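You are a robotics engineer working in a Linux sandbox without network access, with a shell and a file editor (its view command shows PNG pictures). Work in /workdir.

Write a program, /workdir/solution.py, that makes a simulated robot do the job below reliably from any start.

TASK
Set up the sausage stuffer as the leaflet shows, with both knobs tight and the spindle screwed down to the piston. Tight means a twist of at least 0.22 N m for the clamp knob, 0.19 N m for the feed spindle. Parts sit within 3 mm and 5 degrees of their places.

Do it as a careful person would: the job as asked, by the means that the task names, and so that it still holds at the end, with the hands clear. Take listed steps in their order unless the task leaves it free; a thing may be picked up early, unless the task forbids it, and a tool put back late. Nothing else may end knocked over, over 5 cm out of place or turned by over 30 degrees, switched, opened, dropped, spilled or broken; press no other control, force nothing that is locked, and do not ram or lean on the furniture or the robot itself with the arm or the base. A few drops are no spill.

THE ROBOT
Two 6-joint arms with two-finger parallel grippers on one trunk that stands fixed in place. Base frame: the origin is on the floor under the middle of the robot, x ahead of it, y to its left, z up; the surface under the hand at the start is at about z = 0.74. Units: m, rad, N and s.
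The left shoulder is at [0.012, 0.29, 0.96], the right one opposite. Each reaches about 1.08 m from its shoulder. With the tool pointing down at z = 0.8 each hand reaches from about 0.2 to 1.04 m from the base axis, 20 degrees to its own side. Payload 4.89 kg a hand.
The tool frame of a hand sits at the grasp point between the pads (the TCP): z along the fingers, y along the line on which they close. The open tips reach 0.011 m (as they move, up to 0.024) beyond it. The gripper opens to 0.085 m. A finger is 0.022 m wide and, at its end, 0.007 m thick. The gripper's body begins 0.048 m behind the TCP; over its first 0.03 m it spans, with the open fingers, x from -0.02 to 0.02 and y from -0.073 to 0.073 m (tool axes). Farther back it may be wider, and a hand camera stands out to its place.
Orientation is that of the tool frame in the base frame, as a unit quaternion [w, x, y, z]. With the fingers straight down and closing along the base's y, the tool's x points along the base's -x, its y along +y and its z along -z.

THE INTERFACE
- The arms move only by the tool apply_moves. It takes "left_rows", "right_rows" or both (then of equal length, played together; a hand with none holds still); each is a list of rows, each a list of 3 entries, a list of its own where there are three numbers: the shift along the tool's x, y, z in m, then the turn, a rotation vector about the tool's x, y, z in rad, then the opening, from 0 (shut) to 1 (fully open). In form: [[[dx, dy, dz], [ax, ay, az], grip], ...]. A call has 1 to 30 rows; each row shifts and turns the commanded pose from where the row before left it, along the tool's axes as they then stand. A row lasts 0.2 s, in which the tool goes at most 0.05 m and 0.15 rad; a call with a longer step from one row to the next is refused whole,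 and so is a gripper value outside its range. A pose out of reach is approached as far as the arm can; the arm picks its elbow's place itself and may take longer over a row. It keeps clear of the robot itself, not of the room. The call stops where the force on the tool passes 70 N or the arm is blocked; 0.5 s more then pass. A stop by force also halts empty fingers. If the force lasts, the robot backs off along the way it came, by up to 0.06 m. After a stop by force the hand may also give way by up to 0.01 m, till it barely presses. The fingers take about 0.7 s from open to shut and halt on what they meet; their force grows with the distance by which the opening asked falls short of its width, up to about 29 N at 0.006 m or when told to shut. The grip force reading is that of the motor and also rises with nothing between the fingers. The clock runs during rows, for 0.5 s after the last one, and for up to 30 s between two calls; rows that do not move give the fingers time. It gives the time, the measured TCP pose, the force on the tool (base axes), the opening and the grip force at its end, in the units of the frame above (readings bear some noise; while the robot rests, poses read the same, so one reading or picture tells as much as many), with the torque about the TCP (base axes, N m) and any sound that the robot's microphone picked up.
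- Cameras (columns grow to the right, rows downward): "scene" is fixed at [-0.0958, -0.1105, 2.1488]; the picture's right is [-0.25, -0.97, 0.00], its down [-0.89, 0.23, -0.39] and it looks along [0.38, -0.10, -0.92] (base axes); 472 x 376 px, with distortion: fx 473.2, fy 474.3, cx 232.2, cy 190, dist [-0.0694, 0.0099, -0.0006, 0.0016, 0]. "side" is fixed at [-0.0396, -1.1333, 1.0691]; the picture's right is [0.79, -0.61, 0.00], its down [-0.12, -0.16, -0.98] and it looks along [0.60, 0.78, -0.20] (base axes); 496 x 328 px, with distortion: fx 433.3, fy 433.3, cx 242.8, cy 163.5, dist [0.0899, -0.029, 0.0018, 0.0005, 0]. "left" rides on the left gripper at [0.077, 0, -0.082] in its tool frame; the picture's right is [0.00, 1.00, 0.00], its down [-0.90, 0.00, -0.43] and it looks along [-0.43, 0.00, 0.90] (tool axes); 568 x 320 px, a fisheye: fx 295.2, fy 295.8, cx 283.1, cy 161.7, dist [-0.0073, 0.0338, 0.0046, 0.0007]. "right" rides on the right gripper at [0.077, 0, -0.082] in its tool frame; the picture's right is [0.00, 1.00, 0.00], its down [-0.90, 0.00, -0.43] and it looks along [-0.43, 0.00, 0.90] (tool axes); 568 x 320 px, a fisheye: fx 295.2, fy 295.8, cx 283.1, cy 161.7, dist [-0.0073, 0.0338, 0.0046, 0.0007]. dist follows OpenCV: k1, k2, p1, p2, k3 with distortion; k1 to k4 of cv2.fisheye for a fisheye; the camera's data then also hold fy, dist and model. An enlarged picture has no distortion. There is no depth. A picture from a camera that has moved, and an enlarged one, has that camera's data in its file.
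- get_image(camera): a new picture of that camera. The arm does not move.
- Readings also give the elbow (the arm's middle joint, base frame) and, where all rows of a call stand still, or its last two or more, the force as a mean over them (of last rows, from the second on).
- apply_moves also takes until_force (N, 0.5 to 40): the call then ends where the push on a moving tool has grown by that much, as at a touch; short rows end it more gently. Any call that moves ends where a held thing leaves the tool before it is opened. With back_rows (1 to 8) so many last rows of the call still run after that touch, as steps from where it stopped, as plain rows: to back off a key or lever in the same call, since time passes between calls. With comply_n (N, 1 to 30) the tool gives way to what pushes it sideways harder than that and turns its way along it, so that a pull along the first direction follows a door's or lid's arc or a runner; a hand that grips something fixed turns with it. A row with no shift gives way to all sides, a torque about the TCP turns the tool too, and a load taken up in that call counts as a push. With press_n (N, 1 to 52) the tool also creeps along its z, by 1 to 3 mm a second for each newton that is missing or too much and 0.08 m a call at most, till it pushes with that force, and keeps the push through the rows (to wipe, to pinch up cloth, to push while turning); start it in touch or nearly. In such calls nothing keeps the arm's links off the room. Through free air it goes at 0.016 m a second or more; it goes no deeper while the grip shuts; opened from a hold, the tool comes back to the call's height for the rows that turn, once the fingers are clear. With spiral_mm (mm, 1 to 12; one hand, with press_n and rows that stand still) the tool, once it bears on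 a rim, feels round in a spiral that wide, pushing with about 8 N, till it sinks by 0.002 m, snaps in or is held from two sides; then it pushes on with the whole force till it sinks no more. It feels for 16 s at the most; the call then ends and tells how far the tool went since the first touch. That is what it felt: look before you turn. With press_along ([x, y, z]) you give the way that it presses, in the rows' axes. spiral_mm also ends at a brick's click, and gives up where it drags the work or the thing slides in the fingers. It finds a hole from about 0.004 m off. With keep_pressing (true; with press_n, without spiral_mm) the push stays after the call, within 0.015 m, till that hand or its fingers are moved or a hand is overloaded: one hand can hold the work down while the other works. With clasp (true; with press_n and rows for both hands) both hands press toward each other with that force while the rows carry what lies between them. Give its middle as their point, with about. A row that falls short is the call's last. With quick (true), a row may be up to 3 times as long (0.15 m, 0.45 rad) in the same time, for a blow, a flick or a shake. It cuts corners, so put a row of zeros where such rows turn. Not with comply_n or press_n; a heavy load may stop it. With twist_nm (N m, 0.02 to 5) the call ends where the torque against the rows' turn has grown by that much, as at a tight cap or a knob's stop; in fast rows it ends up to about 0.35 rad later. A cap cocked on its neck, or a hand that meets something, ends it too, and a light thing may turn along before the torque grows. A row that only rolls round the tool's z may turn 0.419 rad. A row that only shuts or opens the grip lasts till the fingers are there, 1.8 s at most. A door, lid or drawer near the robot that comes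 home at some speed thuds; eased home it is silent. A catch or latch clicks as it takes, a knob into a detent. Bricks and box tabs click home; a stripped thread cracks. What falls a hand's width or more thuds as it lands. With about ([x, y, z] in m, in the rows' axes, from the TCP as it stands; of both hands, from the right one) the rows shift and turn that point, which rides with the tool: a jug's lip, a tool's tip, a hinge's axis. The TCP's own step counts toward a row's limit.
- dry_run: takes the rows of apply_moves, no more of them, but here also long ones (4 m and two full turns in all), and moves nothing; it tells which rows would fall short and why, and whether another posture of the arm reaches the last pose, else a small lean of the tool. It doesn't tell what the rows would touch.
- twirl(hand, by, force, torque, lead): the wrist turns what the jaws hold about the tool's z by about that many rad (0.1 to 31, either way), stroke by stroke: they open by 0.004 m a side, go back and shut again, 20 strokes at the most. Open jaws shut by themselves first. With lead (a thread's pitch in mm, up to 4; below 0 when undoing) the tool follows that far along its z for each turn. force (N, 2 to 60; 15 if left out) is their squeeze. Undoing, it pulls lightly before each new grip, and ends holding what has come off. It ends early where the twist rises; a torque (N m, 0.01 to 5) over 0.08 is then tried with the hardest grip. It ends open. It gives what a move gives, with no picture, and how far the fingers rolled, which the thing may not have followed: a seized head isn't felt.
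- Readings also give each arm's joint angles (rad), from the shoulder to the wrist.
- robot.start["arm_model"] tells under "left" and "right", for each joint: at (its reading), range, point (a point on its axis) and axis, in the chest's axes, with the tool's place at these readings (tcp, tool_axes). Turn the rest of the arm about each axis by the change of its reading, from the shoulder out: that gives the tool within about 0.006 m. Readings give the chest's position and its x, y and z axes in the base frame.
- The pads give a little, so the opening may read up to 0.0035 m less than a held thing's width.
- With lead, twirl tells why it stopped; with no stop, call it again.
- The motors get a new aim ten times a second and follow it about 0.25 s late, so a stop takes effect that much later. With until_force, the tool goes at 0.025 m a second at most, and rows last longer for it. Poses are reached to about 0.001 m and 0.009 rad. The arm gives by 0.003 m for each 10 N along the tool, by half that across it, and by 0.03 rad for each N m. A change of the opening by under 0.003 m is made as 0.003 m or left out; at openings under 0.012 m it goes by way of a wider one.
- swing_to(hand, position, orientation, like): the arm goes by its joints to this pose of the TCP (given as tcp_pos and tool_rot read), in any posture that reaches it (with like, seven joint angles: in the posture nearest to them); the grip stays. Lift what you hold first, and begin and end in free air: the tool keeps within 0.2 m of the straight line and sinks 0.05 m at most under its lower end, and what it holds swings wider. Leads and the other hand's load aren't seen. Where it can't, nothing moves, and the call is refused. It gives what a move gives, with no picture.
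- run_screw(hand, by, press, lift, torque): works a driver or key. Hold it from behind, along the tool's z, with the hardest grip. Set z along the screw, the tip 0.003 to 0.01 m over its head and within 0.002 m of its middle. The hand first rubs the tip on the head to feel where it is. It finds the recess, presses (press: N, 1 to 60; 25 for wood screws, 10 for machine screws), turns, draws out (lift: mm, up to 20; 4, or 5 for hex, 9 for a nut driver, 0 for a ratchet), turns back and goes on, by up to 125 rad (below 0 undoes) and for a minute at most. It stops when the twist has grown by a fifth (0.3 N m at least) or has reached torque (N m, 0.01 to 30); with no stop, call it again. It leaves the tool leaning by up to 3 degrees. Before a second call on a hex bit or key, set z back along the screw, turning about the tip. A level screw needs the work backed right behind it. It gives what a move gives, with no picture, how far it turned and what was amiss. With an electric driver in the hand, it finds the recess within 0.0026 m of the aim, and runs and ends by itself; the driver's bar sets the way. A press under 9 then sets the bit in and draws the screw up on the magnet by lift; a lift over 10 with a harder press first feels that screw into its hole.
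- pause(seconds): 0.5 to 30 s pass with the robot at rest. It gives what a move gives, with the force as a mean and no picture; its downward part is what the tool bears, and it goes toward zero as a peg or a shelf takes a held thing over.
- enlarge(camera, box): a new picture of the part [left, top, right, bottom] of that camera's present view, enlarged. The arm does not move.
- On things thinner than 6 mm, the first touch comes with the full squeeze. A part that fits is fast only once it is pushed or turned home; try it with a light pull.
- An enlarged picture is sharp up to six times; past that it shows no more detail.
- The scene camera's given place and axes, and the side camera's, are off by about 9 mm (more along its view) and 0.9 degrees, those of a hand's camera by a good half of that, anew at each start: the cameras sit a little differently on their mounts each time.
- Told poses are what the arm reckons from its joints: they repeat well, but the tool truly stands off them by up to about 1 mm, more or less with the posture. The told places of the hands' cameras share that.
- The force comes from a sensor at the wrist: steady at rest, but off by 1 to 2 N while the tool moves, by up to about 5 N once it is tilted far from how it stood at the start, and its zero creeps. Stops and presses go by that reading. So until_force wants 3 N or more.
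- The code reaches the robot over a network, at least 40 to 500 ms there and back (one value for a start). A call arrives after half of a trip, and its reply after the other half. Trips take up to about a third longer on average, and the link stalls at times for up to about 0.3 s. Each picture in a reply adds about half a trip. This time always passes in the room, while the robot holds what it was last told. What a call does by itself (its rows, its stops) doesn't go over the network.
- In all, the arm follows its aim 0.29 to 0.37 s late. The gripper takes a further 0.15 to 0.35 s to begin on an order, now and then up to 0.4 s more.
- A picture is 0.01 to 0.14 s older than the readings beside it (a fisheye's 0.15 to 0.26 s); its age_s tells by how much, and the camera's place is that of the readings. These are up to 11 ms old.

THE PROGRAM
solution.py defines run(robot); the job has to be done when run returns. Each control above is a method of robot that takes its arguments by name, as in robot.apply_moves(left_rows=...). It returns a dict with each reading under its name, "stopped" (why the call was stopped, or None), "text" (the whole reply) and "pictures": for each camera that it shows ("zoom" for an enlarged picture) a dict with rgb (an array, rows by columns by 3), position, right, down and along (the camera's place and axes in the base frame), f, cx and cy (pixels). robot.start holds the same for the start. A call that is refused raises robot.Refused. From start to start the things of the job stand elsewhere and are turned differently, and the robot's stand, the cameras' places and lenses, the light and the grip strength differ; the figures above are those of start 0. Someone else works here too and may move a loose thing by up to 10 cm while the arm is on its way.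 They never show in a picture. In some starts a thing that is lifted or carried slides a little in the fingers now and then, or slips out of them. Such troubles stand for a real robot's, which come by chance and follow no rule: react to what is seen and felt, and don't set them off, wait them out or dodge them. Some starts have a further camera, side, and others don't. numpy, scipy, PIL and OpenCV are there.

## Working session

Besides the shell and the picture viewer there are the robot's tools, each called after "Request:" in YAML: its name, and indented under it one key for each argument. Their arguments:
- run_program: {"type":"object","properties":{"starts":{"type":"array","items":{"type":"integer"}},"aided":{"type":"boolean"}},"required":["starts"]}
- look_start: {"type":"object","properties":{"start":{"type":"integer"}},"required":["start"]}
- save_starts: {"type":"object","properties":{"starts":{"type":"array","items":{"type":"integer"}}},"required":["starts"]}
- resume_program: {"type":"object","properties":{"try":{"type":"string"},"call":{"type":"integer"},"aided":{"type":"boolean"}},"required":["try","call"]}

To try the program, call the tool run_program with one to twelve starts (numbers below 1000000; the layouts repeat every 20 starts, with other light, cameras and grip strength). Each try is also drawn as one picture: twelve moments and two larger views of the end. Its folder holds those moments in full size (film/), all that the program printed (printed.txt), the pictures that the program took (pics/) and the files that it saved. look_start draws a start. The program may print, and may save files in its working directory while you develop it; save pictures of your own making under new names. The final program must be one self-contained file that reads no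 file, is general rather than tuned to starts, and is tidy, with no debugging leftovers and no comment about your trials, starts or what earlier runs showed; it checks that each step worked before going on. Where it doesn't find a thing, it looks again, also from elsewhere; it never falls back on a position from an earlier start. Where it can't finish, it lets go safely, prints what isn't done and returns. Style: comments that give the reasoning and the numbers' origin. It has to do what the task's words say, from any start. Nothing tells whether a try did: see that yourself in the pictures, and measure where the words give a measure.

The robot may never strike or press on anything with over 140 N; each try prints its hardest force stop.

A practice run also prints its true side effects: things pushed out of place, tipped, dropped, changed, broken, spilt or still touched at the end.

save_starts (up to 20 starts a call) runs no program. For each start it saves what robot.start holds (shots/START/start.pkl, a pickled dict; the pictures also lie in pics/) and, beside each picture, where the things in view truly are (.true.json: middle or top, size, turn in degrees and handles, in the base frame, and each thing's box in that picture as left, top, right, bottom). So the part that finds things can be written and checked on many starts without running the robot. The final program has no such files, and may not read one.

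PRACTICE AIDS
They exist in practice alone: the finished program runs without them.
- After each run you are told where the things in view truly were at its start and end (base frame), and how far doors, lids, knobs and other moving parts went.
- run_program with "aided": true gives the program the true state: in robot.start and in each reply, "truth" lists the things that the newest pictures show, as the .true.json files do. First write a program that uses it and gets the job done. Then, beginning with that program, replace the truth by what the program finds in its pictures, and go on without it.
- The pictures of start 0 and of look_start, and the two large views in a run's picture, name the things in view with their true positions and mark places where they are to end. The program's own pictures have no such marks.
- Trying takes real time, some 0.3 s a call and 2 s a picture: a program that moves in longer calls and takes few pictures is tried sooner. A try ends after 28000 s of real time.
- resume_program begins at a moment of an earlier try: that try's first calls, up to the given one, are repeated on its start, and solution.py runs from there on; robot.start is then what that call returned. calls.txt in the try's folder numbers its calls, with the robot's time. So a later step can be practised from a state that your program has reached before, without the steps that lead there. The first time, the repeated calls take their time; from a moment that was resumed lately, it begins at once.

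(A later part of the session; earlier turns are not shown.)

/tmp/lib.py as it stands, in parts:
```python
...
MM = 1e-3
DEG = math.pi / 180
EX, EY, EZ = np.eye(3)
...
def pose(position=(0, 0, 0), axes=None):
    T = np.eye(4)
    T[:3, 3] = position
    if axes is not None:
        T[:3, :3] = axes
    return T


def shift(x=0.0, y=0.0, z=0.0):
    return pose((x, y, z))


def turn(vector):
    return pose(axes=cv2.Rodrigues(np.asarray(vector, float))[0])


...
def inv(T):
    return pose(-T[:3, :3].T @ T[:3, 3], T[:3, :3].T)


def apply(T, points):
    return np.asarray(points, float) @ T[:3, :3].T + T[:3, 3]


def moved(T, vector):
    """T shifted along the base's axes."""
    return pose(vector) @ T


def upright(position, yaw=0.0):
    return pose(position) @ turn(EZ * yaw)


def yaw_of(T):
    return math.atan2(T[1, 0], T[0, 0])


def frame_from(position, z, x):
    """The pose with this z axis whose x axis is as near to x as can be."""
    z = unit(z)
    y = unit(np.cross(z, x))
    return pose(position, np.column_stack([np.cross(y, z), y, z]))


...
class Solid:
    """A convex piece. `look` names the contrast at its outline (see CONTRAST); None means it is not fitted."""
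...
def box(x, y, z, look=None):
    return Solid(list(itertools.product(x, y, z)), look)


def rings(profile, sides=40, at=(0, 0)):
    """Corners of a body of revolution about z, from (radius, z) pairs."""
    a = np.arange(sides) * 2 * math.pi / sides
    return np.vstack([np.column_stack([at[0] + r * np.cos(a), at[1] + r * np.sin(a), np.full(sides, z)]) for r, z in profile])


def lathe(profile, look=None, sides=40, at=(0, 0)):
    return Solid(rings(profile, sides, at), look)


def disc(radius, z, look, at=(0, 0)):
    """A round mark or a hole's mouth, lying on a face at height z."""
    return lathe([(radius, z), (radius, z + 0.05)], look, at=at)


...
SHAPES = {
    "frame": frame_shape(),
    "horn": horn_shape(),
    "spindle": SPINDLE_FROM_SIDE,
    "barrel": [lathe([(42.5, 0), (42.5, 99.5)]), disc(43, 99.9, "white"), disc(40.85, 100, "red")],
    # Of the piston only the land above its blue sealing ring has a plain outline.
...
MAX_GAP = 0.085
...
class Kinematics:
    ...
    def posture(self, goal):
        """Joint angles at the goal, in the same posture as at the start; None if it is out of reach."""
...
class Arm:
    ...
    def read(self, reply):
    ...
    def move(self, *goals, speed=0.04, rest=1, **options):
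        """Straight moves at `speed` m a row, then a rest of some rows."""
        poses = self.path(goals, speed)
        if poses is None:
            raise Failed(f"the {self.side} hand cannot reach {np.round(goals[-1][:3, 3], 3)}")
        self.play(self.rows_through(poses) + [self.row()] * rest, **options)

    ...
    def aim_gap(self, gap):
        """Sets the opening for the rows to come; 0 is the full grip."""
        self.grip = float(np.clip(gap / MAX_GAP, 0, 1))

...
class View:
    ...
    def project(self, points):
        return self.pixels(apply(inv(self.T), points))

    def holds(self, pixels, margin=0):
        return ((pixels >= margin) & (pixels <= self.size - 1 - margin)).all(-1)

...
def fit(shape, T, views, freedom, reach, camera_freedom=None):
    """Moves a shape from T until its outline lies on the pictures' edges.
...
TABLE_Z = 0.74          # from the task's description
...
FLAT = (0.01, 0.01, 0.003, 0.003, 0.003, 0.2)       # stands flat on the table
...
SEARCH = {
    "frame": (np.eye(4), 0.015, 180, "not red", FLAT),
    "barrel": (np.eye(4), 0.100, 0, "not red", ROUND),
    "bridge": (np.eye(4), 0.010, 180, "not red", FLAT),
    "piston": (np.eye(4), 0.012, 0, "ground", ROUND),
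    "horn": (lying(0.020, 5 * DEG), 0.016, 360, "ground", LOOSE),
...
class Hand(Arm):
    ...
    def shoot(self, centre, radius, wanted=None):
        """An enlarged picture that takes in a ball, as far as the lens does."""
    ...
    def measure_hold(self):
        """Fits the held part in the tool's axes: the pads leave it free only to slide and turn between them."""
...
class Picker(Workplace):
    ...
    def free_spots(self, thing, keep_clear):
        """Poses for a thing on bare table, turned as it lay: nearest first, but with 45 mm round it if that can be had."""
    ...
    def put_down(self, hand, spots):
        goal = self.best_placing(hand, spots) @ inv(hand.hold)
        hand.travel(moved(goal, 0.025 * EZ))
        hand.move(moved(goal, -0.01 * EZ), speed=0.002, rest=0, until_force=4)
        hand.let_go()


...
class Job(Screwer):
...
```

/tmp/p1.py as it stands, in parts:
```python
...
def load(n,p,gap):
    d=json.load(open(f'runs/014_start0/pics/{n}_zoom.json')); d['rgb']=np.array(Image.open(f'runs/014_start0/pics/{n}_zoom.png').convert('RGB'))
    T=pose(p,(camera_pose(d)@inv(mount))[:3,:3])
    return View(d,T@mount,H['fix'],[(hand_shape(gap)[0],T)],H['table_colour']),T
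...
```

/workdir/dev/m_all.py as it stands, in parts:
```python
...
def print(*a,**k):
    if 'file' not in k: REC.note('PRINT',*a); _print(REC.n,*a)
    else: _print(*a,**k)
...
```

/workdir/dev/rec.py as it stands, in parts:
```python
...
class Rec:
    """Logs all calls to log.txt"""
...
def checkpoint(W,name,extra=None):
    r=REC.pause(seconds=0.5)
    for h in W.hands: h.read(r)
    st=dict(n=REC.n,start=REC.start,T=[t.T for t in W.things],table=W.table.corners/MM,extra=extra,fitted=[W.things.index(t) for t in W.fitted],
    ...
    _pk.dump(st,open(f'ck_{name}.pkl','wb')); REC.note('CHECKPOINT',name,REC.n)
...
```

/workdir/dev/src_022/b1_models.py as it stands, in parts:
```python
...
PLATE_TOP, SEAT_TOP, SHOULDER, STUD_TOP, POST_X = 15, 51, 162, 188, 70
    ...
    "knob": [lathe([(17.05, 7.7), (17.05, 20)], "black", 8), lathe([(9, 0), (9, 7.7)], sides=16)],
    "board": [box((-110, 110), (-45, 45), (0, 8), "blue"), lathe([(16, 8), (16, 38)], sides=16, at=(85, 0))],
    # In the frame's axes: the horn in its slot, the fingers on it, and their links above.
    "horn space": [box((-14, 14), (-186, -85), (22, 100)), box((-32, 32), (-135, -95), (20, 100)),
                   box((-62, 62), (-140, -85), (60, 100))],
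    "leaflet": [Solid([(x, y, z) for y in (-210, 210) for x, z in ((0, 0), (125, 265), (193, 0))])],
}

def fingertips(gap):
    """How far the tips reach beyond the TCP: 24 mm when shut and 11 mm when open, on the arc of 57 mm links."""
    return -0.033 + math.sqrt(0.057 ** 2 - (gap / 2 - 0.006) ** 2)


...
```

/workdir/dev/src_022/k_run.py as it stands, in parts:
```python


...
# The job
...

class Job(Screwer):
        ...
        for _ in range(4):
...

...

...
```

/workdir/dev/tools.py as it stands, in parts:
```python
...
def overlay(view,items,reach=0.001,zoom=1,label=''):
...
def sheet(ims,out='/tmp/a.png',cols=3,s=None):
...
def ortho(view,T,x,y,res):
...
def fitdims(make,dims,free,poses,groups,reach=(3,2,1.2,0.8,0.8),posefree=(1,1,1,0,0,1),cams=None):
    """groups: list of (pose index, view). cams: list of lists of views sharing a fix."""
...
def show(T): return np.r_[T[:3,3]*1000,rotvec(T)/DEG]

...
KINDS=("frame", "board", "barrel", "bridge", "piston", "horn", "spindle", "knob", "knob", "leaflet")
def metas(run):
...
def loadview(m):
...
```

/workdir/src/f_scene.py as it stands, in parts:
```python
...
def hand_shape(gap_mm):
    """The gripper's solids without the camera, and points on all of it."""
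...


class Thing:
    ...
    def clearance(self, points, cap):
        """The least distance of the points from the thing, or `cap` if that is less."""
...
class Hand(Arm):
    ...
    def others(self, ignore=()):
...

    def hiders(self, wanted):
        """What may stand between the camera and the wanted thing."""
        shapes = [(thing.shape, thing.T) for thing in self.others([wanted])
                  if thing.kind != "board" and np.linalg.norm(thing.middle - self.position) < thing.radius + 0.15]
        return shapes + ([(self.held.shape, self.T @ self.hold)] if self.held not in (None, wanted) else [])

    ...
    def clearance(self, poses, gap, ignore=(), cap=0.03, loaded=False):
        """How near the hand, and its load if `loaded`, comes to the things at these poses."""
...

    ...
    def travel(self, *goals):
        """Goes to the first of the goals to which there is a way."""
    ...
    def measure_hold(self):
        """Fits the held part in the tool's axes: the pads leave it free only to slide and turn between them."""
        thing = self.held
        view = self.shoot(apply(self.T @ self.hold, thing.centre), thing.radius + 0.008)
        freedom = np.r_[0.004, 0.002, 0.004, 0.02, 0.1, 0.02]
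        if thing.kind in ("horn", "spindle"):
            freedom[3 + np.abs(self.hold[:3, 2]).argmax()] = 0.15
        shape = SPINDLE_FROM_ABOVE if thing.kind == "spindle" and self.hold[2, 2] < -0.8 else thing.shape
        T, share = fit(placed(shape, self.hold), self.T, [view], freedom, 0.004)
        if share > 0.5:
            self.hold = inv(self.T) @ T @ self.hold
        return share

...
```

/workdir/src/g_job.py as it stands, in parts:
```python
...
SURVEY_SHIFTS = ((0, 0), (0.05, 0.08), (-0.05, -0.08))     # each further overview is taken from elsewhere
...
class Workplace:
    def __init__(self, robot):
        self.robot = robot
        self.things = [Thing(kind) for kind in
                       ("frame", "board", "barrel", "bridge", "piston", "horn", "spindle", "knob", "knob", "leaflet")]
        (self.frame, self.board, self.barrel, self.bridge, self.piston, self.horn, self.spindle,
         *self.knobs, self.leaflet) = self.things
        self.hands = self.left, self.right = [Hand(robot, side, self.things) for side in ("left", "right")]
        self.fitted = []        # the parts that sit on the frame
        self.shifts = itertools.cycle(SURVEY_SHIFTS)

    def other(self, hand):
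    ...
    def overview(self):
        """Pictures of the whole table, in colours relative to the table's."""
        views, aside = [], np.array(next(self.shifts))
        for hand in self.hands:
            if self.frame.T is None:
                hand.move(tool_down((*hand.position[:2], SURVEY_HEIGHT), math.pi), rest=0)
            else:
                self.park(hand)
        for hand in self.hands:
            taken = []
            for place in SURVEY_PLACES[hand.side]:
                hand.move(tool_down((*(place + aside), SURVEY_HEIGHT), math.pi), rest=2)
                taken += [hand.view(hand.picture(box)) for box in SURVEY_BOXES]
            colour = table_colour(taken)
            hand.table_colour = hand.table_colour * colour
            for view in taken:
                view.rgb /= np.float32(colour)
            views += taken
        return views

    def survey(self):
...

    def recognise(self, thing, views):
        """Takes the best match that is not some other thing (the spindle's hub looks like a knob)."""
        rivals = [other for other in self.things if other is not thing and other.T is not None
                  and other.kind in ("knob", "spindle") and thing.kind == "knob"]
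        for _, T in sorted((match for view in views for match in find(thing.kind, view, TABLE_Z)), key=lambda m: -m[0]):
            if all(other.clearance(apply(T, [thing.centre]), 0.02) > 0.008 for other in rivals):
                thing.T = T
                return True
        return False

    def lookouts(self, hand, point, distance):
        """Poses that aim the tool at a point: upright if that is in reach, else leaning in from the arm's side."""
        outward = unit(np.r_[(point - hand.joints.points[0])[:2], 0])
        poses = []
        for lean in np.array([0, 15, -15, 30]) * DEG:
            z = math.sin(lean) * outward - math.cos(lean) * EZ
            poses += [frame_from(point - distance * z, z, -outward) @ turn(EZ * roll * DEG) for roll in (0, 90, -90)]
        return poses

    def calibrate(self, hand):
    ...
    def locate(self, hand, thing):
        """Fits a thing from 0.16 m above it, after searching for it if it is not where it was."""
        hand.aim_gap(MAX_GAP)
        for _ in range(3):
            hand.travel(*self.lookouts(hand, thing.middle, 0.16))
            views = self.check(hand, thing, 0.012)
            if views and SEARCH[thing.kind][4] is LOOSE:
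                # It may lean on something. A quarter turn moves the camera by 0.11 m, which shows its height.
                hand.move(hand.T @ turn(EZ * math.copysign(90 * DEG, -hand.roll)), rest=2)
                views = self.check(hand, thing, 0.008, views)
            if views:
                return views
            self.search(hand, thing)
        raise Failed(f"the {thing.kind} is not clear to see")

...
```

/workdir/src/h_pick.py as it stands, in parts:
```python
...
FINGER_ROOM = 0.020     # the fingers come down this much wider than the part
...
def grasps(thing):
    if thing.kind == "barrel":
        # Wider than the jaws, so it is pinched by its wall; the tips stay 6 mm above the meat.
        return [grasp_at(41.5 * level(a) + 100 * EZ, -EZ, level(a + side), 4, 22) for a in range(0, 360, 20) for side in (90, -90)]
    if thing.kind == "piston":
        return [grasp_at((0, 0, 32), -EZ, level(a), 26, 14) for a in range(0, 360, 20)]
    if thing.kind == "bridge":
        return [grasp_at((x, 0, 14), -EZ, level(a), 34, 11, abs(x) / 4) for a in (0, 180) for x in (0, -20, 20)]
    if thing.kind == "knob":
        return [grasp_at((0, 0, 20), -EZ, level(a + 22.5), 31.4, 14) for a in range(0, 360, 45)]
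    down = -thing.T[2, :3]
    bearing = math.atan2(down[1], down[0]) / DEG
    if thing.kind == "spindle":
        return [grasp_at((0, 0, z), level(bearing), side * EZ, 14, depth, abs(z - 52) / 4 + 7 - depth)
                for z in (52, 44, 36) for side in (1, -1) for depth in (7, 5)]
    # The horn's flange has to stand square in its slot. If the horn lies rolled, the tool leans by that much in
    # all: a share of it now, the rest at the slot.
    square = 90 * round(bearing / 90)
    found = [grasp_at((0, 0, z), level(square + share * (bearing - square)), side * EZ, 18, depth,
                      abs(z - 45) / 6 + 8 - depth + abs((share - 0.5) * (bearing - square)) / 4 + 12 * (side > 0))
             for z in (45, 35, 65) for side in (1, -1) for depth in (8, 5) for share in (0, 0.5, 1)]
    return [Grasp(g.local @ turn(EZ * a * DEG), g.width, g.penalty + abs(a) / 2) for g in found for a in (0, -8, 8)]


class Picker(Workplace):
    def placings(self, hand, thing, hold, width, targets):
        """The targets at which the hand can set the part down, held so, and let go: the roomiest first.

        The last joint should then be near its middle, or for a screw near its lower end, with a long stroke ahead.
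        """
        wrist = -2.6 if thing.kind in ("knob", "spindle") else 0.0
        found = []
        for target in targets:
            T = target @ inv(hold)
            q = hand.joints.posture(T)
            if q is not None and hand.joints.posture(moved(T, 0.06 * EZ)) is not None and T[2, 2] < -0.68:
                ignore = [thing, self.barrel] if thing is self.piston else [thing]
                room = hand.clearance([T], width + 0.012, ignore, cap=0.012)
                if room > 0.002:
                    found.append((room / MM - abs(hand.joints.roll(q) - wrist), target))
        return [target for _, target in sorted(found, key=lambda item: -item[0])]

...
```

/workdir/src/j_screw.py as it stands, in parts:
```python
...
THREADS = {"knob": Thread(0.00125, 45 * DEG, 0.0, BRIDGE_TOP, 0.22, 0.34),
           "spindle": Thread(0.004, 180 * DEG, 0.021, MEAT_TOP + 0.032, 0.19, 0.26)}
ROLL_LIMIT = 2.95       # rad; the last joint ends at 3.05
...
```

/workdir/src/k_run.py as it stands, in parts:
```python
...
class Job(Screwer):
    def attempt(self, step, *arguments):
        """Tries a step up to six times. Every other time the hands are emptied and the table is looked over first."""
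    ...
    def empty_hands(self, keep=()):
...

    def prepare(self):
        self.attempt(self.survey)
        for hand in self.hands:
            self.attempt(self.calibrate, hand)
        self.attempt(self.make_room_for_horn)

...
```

```bash
cd /workdir && cat > dev/ed.py <<'EOF'
def sub(path, old, new):
    path='/workdir/src/'+path
    s=open(path).read()
    assert s.count(old)==1, (path, old, s.count(old))
    open(path,'w').write(s.replace(old,new))
EOF
python3 - <<'EOF'
exec(open('/workdir/dev/ed.py').read())
sub('b1_models.py','''

def fingertips(gap):''','''
# What a thing hides, where that differs from its shape: one can look into the barrel, and parts lie on the board.
HIDING = {"barrel": [Solid(rings([(r, z) for r in (41, 43) for z in (0, 100)], 16).reshape(4, 16, 3)[:, [k - 1, k]].reshape(8, 3))
                     for k in range(16)],
          "board": []}


def fingertips(gap):''')
sub('f_scene.py','''        shapes = [(thing.shape, thing.T) for thing in self.others([wanted])
                  if thing.kind != "board" and np.linalg.norm(thing.middle - self.position) < thing.radius + 0.15]
''','''        shapes = [(HIDING.get(thing.kind, thing.shape), thing.T) for thing in self.others([wanted])
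                  if np.linalg.norm(thing.middle - self.position) < thing.radius + 0.15]
''')
sub('f_scene.py','thing.radius + 0.008)','thing.radius + 0.008, thing)')
sub('h_pick.py','''            if q is not None and hand.joints.posture(moved(T, 0.06 * EZ)) is not None and T[2, 2] < -0.68:
''','''            # On its way there the part may have to pass over the frame's studs.
            rise = max(0.03, TABLE_Z + STUD_TOP * MM + 0.04 - apply(target, thing.points)[:, 2].min())
            if q is not None and hand.joints.posture(moved(T, rise * EZ)) is not None and T[2, 2] < -0.68:
''')
sub('h_pick.py','for z in (52, 44, 36) for side','for z in (52, 44, 60, 36, 68, 28, 20) for side')
sub('j_screw.py','0.19, 0.26)}','0.19, 0.245)}')
sub('g_job.py','''        for lean in np.array([0, 15, -15, 30]) * DEG:
            z = math.sin(lean) * outward - math.cos(lean) * EZ
            poses += [frame_from(point - distance * z, z, -outward) @ turn(EZ * roll * DEG) for roll in (0, 90, -90)]
        return poses
''','''        for back, lean in itertools.product((distance, distance + 0.08), np.array([0, 15, -15, 30]) * DEG):
            z = math.sin(lean) * outward - math.cos(lean) * EZ
            poses += [frame_from(point - back * z, z, -outward) @ turn(EZ * roll * DEG) for roll in (0, 90, -90)]
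        return [T for T in poses if hand.clearance([T], MAX_GAP, loaded=True) > 0.02]
''')
sub('g_job.py','''                hand.move(hand.T @ turn(EZ * math.copysign(90 * DEG, -hand.roll)), rest=2)
''','''                aside = hand.T @ turn(EZ * math.copysign(90 * DEG, -hand.roll))
                hand.travel(aside if hand.clearance([aside], MAX_GAP) > 0.02 else moved(aside, 0.08 * EZ))
''')
EOF
./b.sh dev/m_all.py; python3 - <<'EOF'
exec(open('/workdir/dev/tools.py').read())
import types
st=pickle.load(open('/workdir/runs/023_start2/ck_6.pkl','rb'))
R=types.SimpleNamespace(start=st['start'])
W=Job(R)
for t,T in zip(W.things,st['T']): t.T=T
print(show(inv(W.board.T)@W.spindle.T))
for g in grasps(W.spindle):
    T=W.spindle.T@g.local; h=W.right
    print(np.round(g.local[2,3]*1000), round(g.penalty,1), h.joints.posture(T) is not None, round(h.clearance([T,T@shift(z=-.02)],g.width+FINGER_ROOM,[W.spindle],cap=.01)*1000,1), round((apply(T,hand_shape(14)[1])[:,2].min()-.74)*1000,1),end=' | ')
EOF
```

```text
1648 solution.py
[ -89.028  -77.443    8.192   31.5   -113.294 -120.849]
52.0 0.0 True -4.0 2.0 | 52.0 2.0 True -2.2 4.0 | 52.0 0.0 True -4.0 2.0 | 52.0 2.0 True -2.2 4.0 | 44.0 2.0 True -3.9 1.7 | 44.0 4.0 True -2.5 3.7 | 44.0 2.0 True -3.9 1.7 | 44.0 4.0 True -2.5 3.7 | 60.0 2.0 True -3.9 2.2 | 60.0 4.0 True -1.9 4.2 | 60.0 2.0 True -3.9 2.2 | 60.0 4.0 True -1.9 4.2 | 36.0 4.0 True -4.0 1.4 | 36.0 6.0 True -2.7 3.4 | 36.0 4.0 True -4.0 1.4 | 36.0 6.0 True -2.7 3.4 | 68.0 4.0 True -3.6 2.5 | 68.0 6.0 True -1.6 4.5 | 68.0 4.0 True -3.6 2.5 | 68.0 6.0 True -1.6 4.5 | 28.0 6.0 True -3.7 1.1 | 28.0 8.0 True -2.7 3.1 | 28.0 6.0 True -3.7 1.1 | 28.0 8.0 True -2.7 3.1 | 20.0 8.0 True -3.4 0.8 | 20.0 10.0 True -2.7 2.8 | 20.0 8.0 True -3.4 0.8 | 20.0 10.0 True -2.7 2.8 | 
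```

```bash
cd /workdir && python3 - <<'EOF'
exec(open('/workdir/dev/tools.py').read())
m=metas('023_start2'); ks=sorted(m)
st=pickle.load(open('/workdir/runs/023_start2/ck_6.pkl','rb')); T=dict(zip(KINDS,st['T']))
ims=[]
for k in ks:
    if m[k]['file'] is None: continue
    v=loadview(m[k]); p=v.project(apply(T['spindle'],[[0,0,0.05]]))
    if v.holds(p,60).all() and (apply(inv(v.T),apply(T['spindle'],[[0,0,0.05]]))[0,2]>0):
        s=v.f/np.linalg.norm(v.T[:3,3]-T['spindle'][:3,3])
        im=overlay(v,[(SHAPES['spindle'],T['spindle']),(SHAPES['board'],T['board'])],zoom=2)
        x,y=(p[0]*2).astype(int); r=int(s*0.12*2)
        ims.append((s,k,cv2.resize(im[max(0,y-r):y+r,max(0,x-r):x+r],(520,520))))
ims.sort(key=lambda a:-a[0]); print([(round(a[0]),a[1]) for a in ims]); sheet([a[2] for a in ims[:3]])
print(show(T['spindle']),show(T['board']))
EOF
```

```text
[(1097, 139), (1081, 130), (915, 166), (896, 162), (829, 154), (803, 85), (789, 76), (748, 337), (708, 346), (700, 11), (686, 340), (674, 4), (657, 353), (632, 14), (631, 330), (620, 349), (611, 7), (596, 333), (584, 356)]
[689.343 -38.346 747.424  84.962  23.27   12.246] [ 599.726 -115.107  739.234   -0.014    0.019  179.561]
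```

View /tmp/a.png

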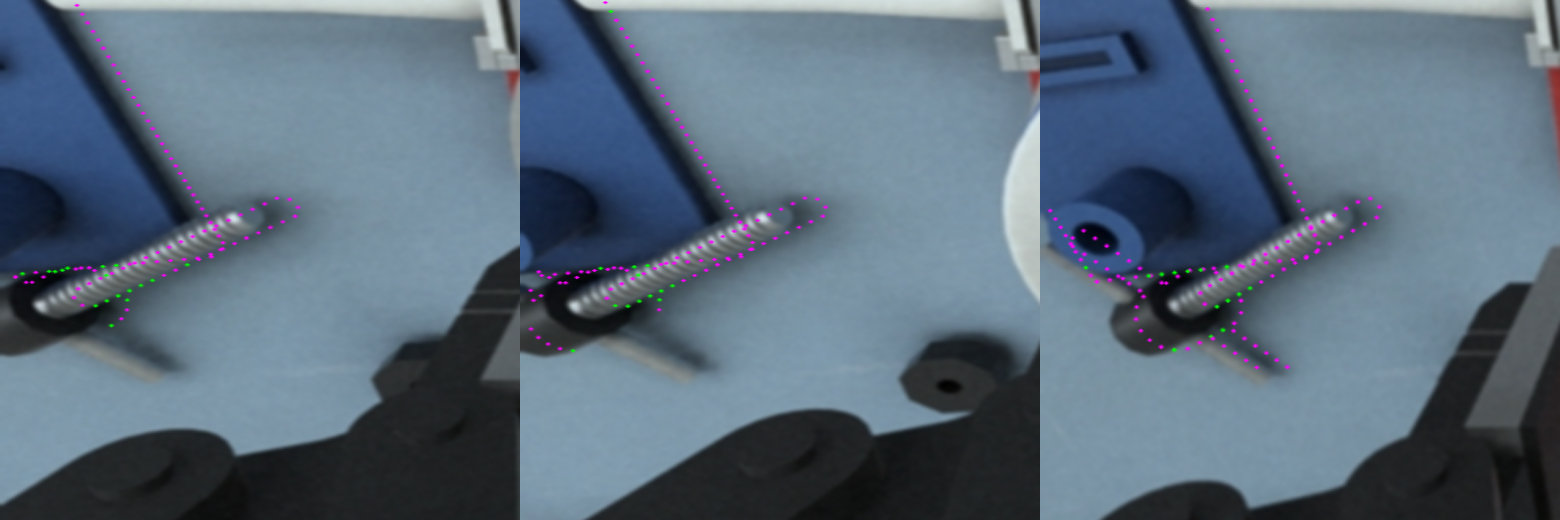

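```bash
cd /workdir && python3 - <<'EOF'
exec(open('/workdir/dev/tools.py').read())
out=[]
for run in ('023_start2','023_start1','023_start5'):
    m=metas(run); ks=sorted(m)
    st=pickle.load(open(f'/workdir/runs/{run}/ck_4.pkl','rb')); T=dict(zip(KINDS,st['T']))
    fx={h:d['fix'] for h,d in zip(('left','right'),st['hands'])}
    vs=[]
    for k in ks:
        if m[k]['file'] is None: continue
        v=loadview(m[k]); v.fix=fx[m[k]['side']]; v.k=k
        p=v.project(apply(T['board'],[[0.1,0,0],[-0.1,0,0]]))
        if v.holds(p,5).all() and apply(inv(v.T),T['board'][:3,3])[2]>0.05: vs.append(v)
    B,sh=fit(SHAPES['board'],T['board'],vs,FLAT,0.008); print(run,[v.k for v in vs],show(B),sh)
    if B[0,0]<0: B=B@turn(EZ*np.pi)
    feats=[box((-110,110),(-45,45),(0,8),'blue'),lathe([(16,8),(16,38)],'blue',at=(85,0)),box((18,34),(-25,25),(8,18),'blue'),box((-84,-76),(-20,20),(8,18),'blue')]
    vs.sort(key=lambda v:-v.f/np.linalg.norm(v.T[:3,3]-B[:3,3]))
    for v in vs[:2]:
        im=np.clip(v.rgb*[115,135,150]*1.6,0,255).astype(np.uint8); im=cv2.resize(im,None,fx=3,fy=3,interpolation=cv2.INTER_CUBIC)
        for f in feats[1:]:
            for q in v.project(apply(B,f.corners[::1+len(f.corners)//20])): cv2.circle(im,tuple(int(x) for x in (q+.5)*3),2,(255,255,0),-1)
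        p=(v.project(apply(B,feats[0].corners))*3).astype(int); lo=np.maximum(p.min(0)-60,0); hi=p.max(0)+60
        c=im[lo[1]:hi[1],lo[0]:hi[0]]; s=520/max(c.shape[:2]); out.append(cv2.resize(c,None,fx=s,fy=s))
sheet(out)
EOF
```

```text
023_start2 [4, 7, 11, 14, 75, 76, 82, 85, 86, 333, 340, 346, 349, 353, 356] [ 599.364 -120.744  738.562    0.069    0.203  179.905] 0.6613924050632911
023_start1 [7, 14, 51] [ 500.889 -169.458  738.719   -0.026    0.058   -0.109] 0.6798780487804879
023_start5 [4, 7, 11, 14, 36, 51, 58, 59, 64, 67, 68, 136, 145, 149] [ 712.138 -195.966  737.994   -0.02    -0.075  177.993] 0.498125
```

View /tmp/a.png

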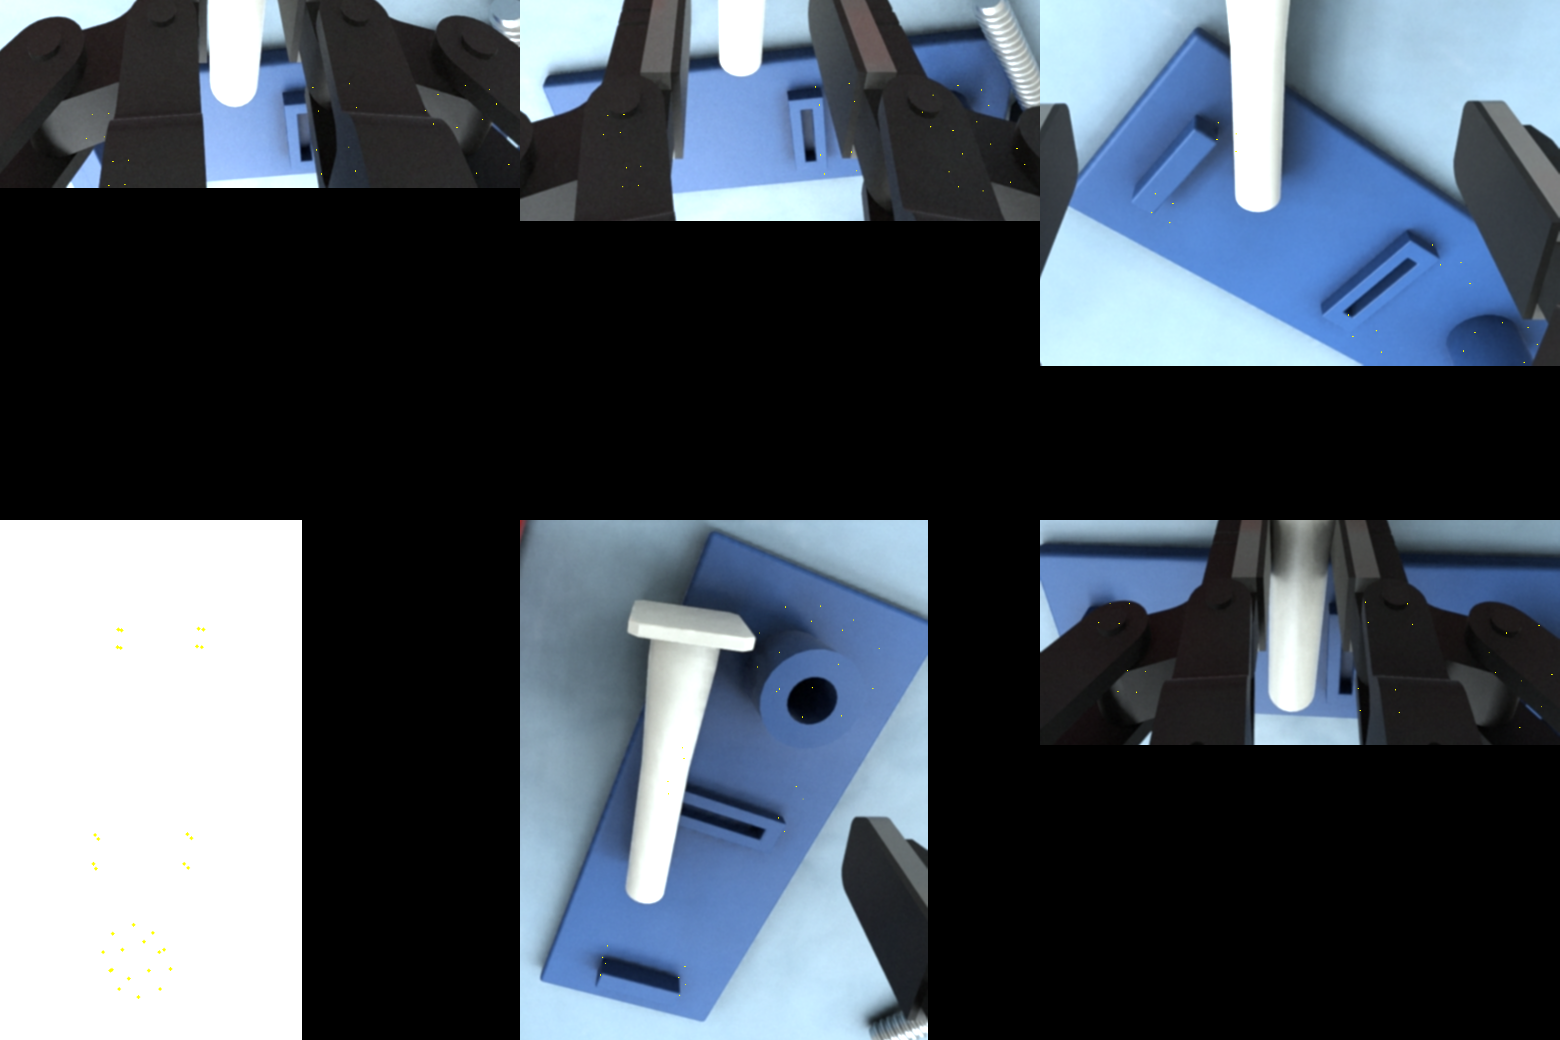

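```bash
cd /workdir && python3 - <<'EOF'
exec(open('/workdir/dev/tools.py').read())
def get(run,ks):
    m=metas(run); st=pickle.load(open(f'/workdir/runs/{run}/ck_4.pkl','rb')); T=dict(zip(KINDS,st['T']))
    vs=[loadview(m[k]) for k in ks]
    B=T['board']; B=B@turn(EZ*np.pi) if B[0,0]<0 else B
    return vs,B
vs,B=get('023_start5',[58,36,59])
def make(hx=82,hz=38,hr=7.5,sx0=18,sx1=22,sy=19,sz=16,L=110,Wd=45,t=8):
    return [box((-L,L),(-Wd,Wd),(0,t),'blue'),disc(hr,hz,'dark',(hx,0)),box((sx0,sx1),(-sy,sy),(sz,sz+.05),'dark')]
vs2,B2=get('023_start1',[51])
d,P=fitdims(make,dict(hx=80,hz=38,hr=7.5,sx0=15,sx1=20,sy=19,sz=15,L=110,Wd=45,t=8),['hx','hz','hr','sx0','sx1','sy','sz','L','Wd','t'],[upright((*B[:2,3],.74),yaw_of(B)),upright((*B2[:2,3],.74),yaw_of(B2))],[(0,v) for v in vs]+[(1,vs2[0])],reach=(6,4,3,2,1.2,.8),posefree=(1,1,0,0,0,1))
out=[]
for v,T in [(vs[0],P[0]),(vs2[0],P[1])]:
    v.rgb=v.rgb*np.float32([115,135,150])*1.5
    for z in (15,20):
        im=ortho(v,T@shift(z=z*MM),(-120,120),(-50,50),0.33).copy()
        for x in range(-100,101,20): cv2.line(im,(int((x+120)*3.03),0),(int((x+120)*3.03),303),(255,255,0),1)
        for y in (-20,0,20): cv2.line(im,(0,int((50-y)*3.03)),(727,int((50-y)*3.03)),(255,255,0),1)
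        out.append(im)
sheet(out,cols=2)
EOF
```

```text
median res 0.05818932463211013 n 170
{'hx': 84.05, 'hz': 31.92, 'hr': 7.41, 'sx0': 13.87, 'sx1': 17.97, 'sy': 18.81, 'sz': 14.74, 'L': 107.27, 'Wd': 45.96, 't': 10.64}
```

View /tmp/a.png

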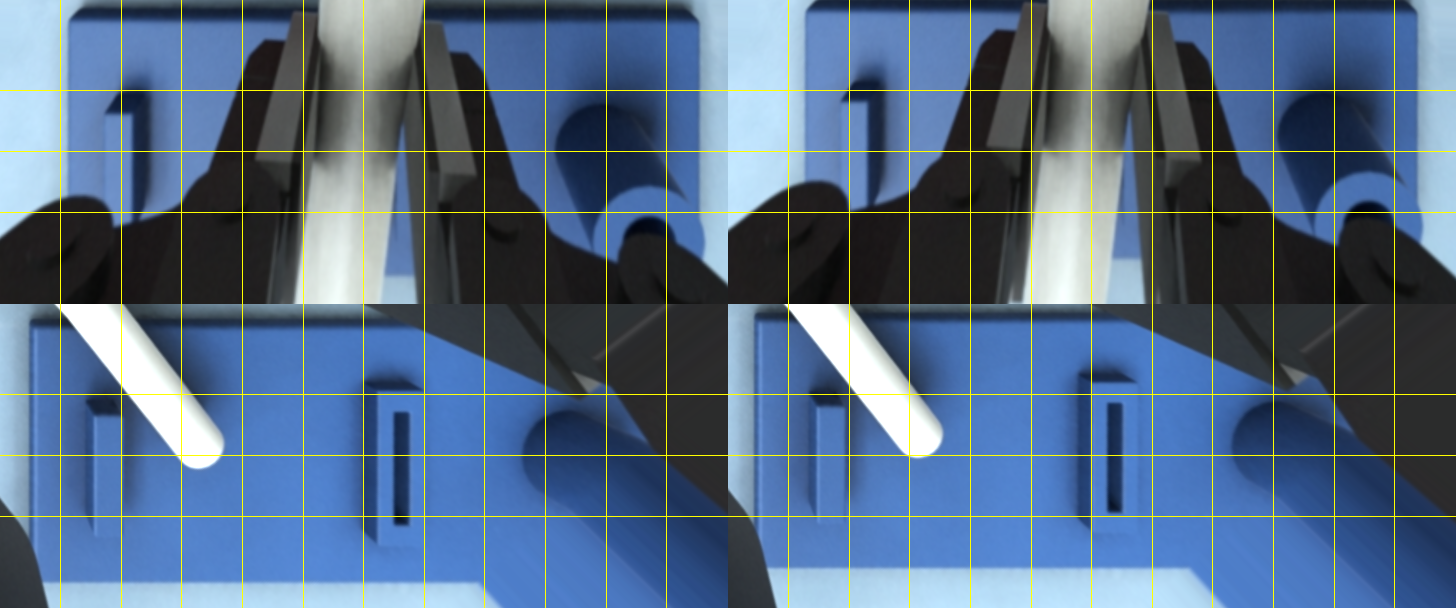

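```bash
cd /workdir && cat >> dev/tools.py <<'EOF'
def runviews(run,ck='0'):
    """all views of a run, with the calibrated fix and normalised colours"""
    d=sorted(glob.glob(f'/workdir/runs/{run}*'))[-1]
    m=metas(run); st=pickle.load(open(f'{d}/ck_{ck}.pkl','rb')); H=dict(zip(('left','right'),st['hands'])); vs={}
    for k in sorted(m):
        if m[k]['file'] is None: continue
        mm=dict(m[k]); h=H[mm['side']]
        if (mm['tc']==1).all(): mm['tc']=h['table_colour']
        mm['fix']=h['fix']; vs[k]=loadview(mm); vs[k].k=k; vs[k].meta=mm
    return vs,st
EOF
python3 - <<'EOF'
exec(open('/workdir/dev/tools.py').read())
groups=[];poses=[]
for run in ('023_start2','023_start1','023_start0','023_start3'):
    vs,st=runviews(run,'4'); B=st['T'][1]; B=B@turn(EZ*np.pi) if B[0,0]<0 else B
    use=[v for v in vs.values() if v.holds(v.project(apply(B,[[.085,0,.038],[.02,0,0]])),5).all() and apply(inv(v.T),B[:3,3])[2]>0.25]
    use=sorted(use,key=lambda v:-v.f/np.linalg.norm(v.T[:3,3]-B[:3,3]))[:6]
    B,sh=fit(SHAPES['board'],B,use,FLAT,0.008); print(run,[v.k for v in use],show(B),sh)
    groups+=[(len(poses),v) for v in use]; poses.append(upright((*B[:2,3],.74),yaw_of(B)))
def make(hx=82,hz=38,hr=7.5,sx=15,sy=19,sz=16,L=110,Wd=45,t=8):
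    return [box((-L,L),(-Wd,Wd),(0,t),'blue'),disc(hr,hz,'dark',(hx,0)),box((sx-2.5,sx+2.5),(-sy,sy),(sz,sz+.05),'dark')]
d,P=fitdims(make,dict(hx=78,hz=38,hr=7.5,sx=14,sy=19,sz=17,L=110,Wd=45,t=8),['hx','hz','hr','sx','sy','sz','L','Wd'],poses,groups,reach=(8,6,4,3,2,1.2),posefree=(1,1,0,0,0,1))
out=[]
for pi,v in groups[::4]:
    sh=make(**d)+[box((-88,-80),(-20,20),(8,20),'blue'),box((d['sx']-8,d['sx']+8),(-25,25),(8,18),'blue'),lathe([(16,8),(16,38)],'blue',at=(d['hx'],0))]
    im=np.clip(v.rgb*[115,135,150]*1.5,0,255).astype(np.uint8); im=cv2.resize(im,None,fx=3,fy=3,interpolation=cv2.INTER_CUBIC)
    for f in sh:
        for q in v.project(apply(P[pi],f.corners[::1+len(f.corners)//20])): cv2.circle(im,tuple(int(x) for x in (q+.5)*3),3,(255,255,0),-1)
    p=(v.project(apply(P[pi],sh[0].corners))*3).astype(int); lo=np.maximum(p.min(0)-60,0); hi=p.max(0)+60
    c=im[lo[1]:hi[1],lo[0]:hi[0]]; s=500/max(c.shape[:2]); out.append(cv2.resize(c,None,fx=s,fy=s))
sheet(out[:6])
EOF
```

```text
023_start2 [166, 162, 154, 337, 340, 11] [ 599.876 -120.876  737.9     -0.016    0.027   -0.027] 0.648854961832061
023_start1 [22, 95, 14, 11, 7, 4] [ 499.418 -169.61   737.554    0.041    0.004   -0.106] 0.6626262626262627
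023_start0 [20, 36, 109, 191, 195, 101] [ 438.864 -434.635  730.739    0.199   -0.01    -7.289] 0.5255731922398589
023_start3 [96, 98, 387, 10, 11, 69] [ 597.846 -268.75   737.998   -0.012   -0.003   -6.76 ] 0.9427917620137299
median res 0.4260544090224698 n 3067
{'hx': 75.42, 'hz': 37.09, 'hr': 7.49, 'sx': 12.19, 'sy': 18.97, 'sz': 12.88, 'L': 109.18, 'Wd': 44.43, 't': 8.0}
```

View /tmp/a.png

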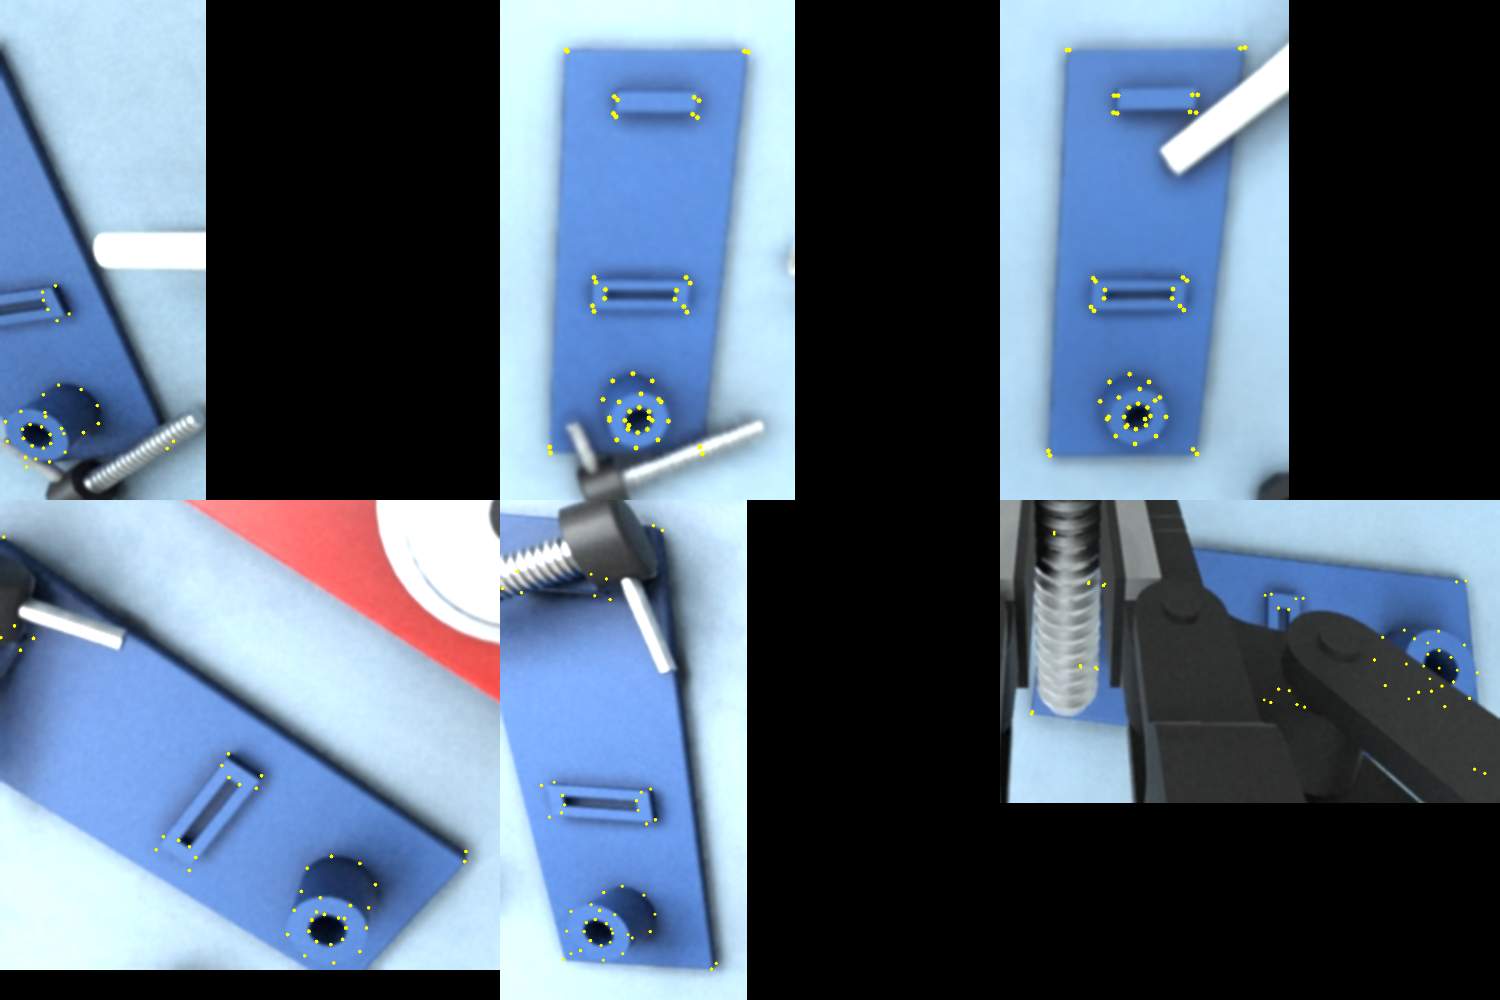

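```bash
cd /workdir && python3 - <<'EOF'
exec(open('/workdir/dev/ed.py').read())
sub('b1_models.py','''    "board": [box((-110, 110), (-45, 45), (0, 8), "blue"), lathe([(16, 8), (16, 38)], sides=16, at=(85, 0))],
''','''    "board": [box((-109.3, 109.3), (-44.5, 44.5), (0, 8), "blue"), box((-89, -81), (-20, 20), (8, 20)),
              box((4, 20), (-25, 25), (8, 16)), lathe([(16, 8), (16, 37.4)], sides=16, at=(75, 0)), disc(7.5, 37.6, "dark", (75, 0))],
''')
sub('b1_models.py','for x, z in ((0, 0), (125, 265), (193, 0))','for x, z in ((0, 0), (124, 265), (126, 265), (193, 0))')
sub('g_job.py','''            for view in taken:
                view.rgb /= np.float32(colour)
            views += taken
''','''            for view in taken:
                view.rgb /= np.float32(colour)
            self.overviews[hand] = taken
            views += taken
''')
sub('g_job.py','''        self.shifts = itertools.cycle(SURVEY_SHIFTS)
''','''        self.shifts, self.overviews = itertools.cycle(SURVEY_SHIFTS), {}
''')
sub('g_job.py','''    def recognise(self, thing, views):''','''    def refine_survey(self):
        """Once the cameras are calibrated, all the overview's pictures agree, and together they also show heights."""
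        for hand, views in self.overviews.items():
            for view in views:
                view.fix = hand.fix
        for thing in self.things[1:-1]:
            if thing not in self.fitted:
                T, share = fit(thing.shape, thing.T, sum(self.overviews.values(), []), SEARCH[thing.kind][4], 0.012)
                if share > 0.4:
                    thing.T = T

    def recognise(self, thing, views):''')
sub('k_run.py','''        self.attempt(self.make_room_for_horn)''','''        self.refine_survey()
        self.attempt(self.make_room_for_horn)''')
EOF
cat > dev/m_carry.py <<'EOF'

NAMES=dict(knob='clamp knob',piston='piston',bridge='bridge',barrel='filled barrel',horn='stuffing horn',spindle='feed spindle')
def report(W,h,thing,why):
    R=REC
    R.pause(seconds=1.5)
    h.aim_gap(MAX_GAP)
    guess=thing.middle
    h.travel(*W.lookouts(h,guess,0.3)); h.shoot(guess,thing.radius+0.12)
    r=R.get_image(camera=h.side)
    l=[t for t in r.get('truth',[]) if t['name']==NAMES[thing.kind]]
    if not l: print(why,thing.kind,'not in view'); return False
    t=min(l,key=lambda t:np.linalg.norm(np.array(t['centre'])-guess)); c=np.array(t['centre'])
    print(why,thing.kind,'n',R.n,'tilt',t['tilt'],'z',t['foot_top_z'],'moved',round(np.linalg.norm((c-guess)[:2]),3))
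    h.travel(*W.lookouts(h,c,0.16)); h.shoot(c,thing.radius+0.025)
    h.travel(moved(h.T@turn(EZ*math.copysign(90*DEG,-h.roll)),EZ*0.04)); h.shoot(c,thing.radius+0.025)
    thing.T=moved(thing.T,(c-thing.middle)*(1,1,0))
    return t['tilt']<10 or thing.kind in('horn','spindle')
def run(robot):
    R=Rec(robot); W=Job(R); W.attempt(W.survey)
    for h in W.hands: W.attempt(W.calibrate,h)
    W.refine_survey(); checkpoint(W,'0')
    parts=[W.horn,W.piston,W.bridge,W.knobs[0],W.knobs[1],W.spindle,W.barrel]; bad=[]
    for rnd in range(2):
        for thing in parts:
            if thing in bad: continue
            h=None
            try:
                h=W.attempt(W.fetch,thing,lambda hand,g:True)
                home=thing.T; T0=h.T
                h.travel(*[pose((x,y,1.02),T0[:3,:3]) for x,y in ((0.55,0.2 if T0[1,3]<0.05 else -0.1),(0.55,0))])
                s=h.measure_hold(); 
                if rnd==0:
                    W.put_down(h,[home]); continue
                spot=W.free_spots(thing,[])[0]@inv(h.hold)
                h.travel(moved(spot,0.05*EZ))
                h.held=None; thing.T=spot@h.hold; h.aim_gap(h.width+0.006)
                h.move(moved(h.T,0.10*EZ),speed=0.025,rest=3)
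                report(W,h,thing,'drop')
            except Failed as e:
                print(R.n,e)
                if 'slipped' in str(e):
                    h=W.left if 'left' in str(e) else W.right
                    print('  at',np.round(h.position,3),'t',R.t)
                    try:
                        if not report(W,h,thing,'SLIP'): bad.append(thing)
                    except Failed as e: print(e); bad.append(thing)
                else:
                    bad.append(thing)
                    try: W.empty_hands()
                    except Failed: return
EOF
./b.sh dev/m_carry.py
```

```text
1696 solution.py
```

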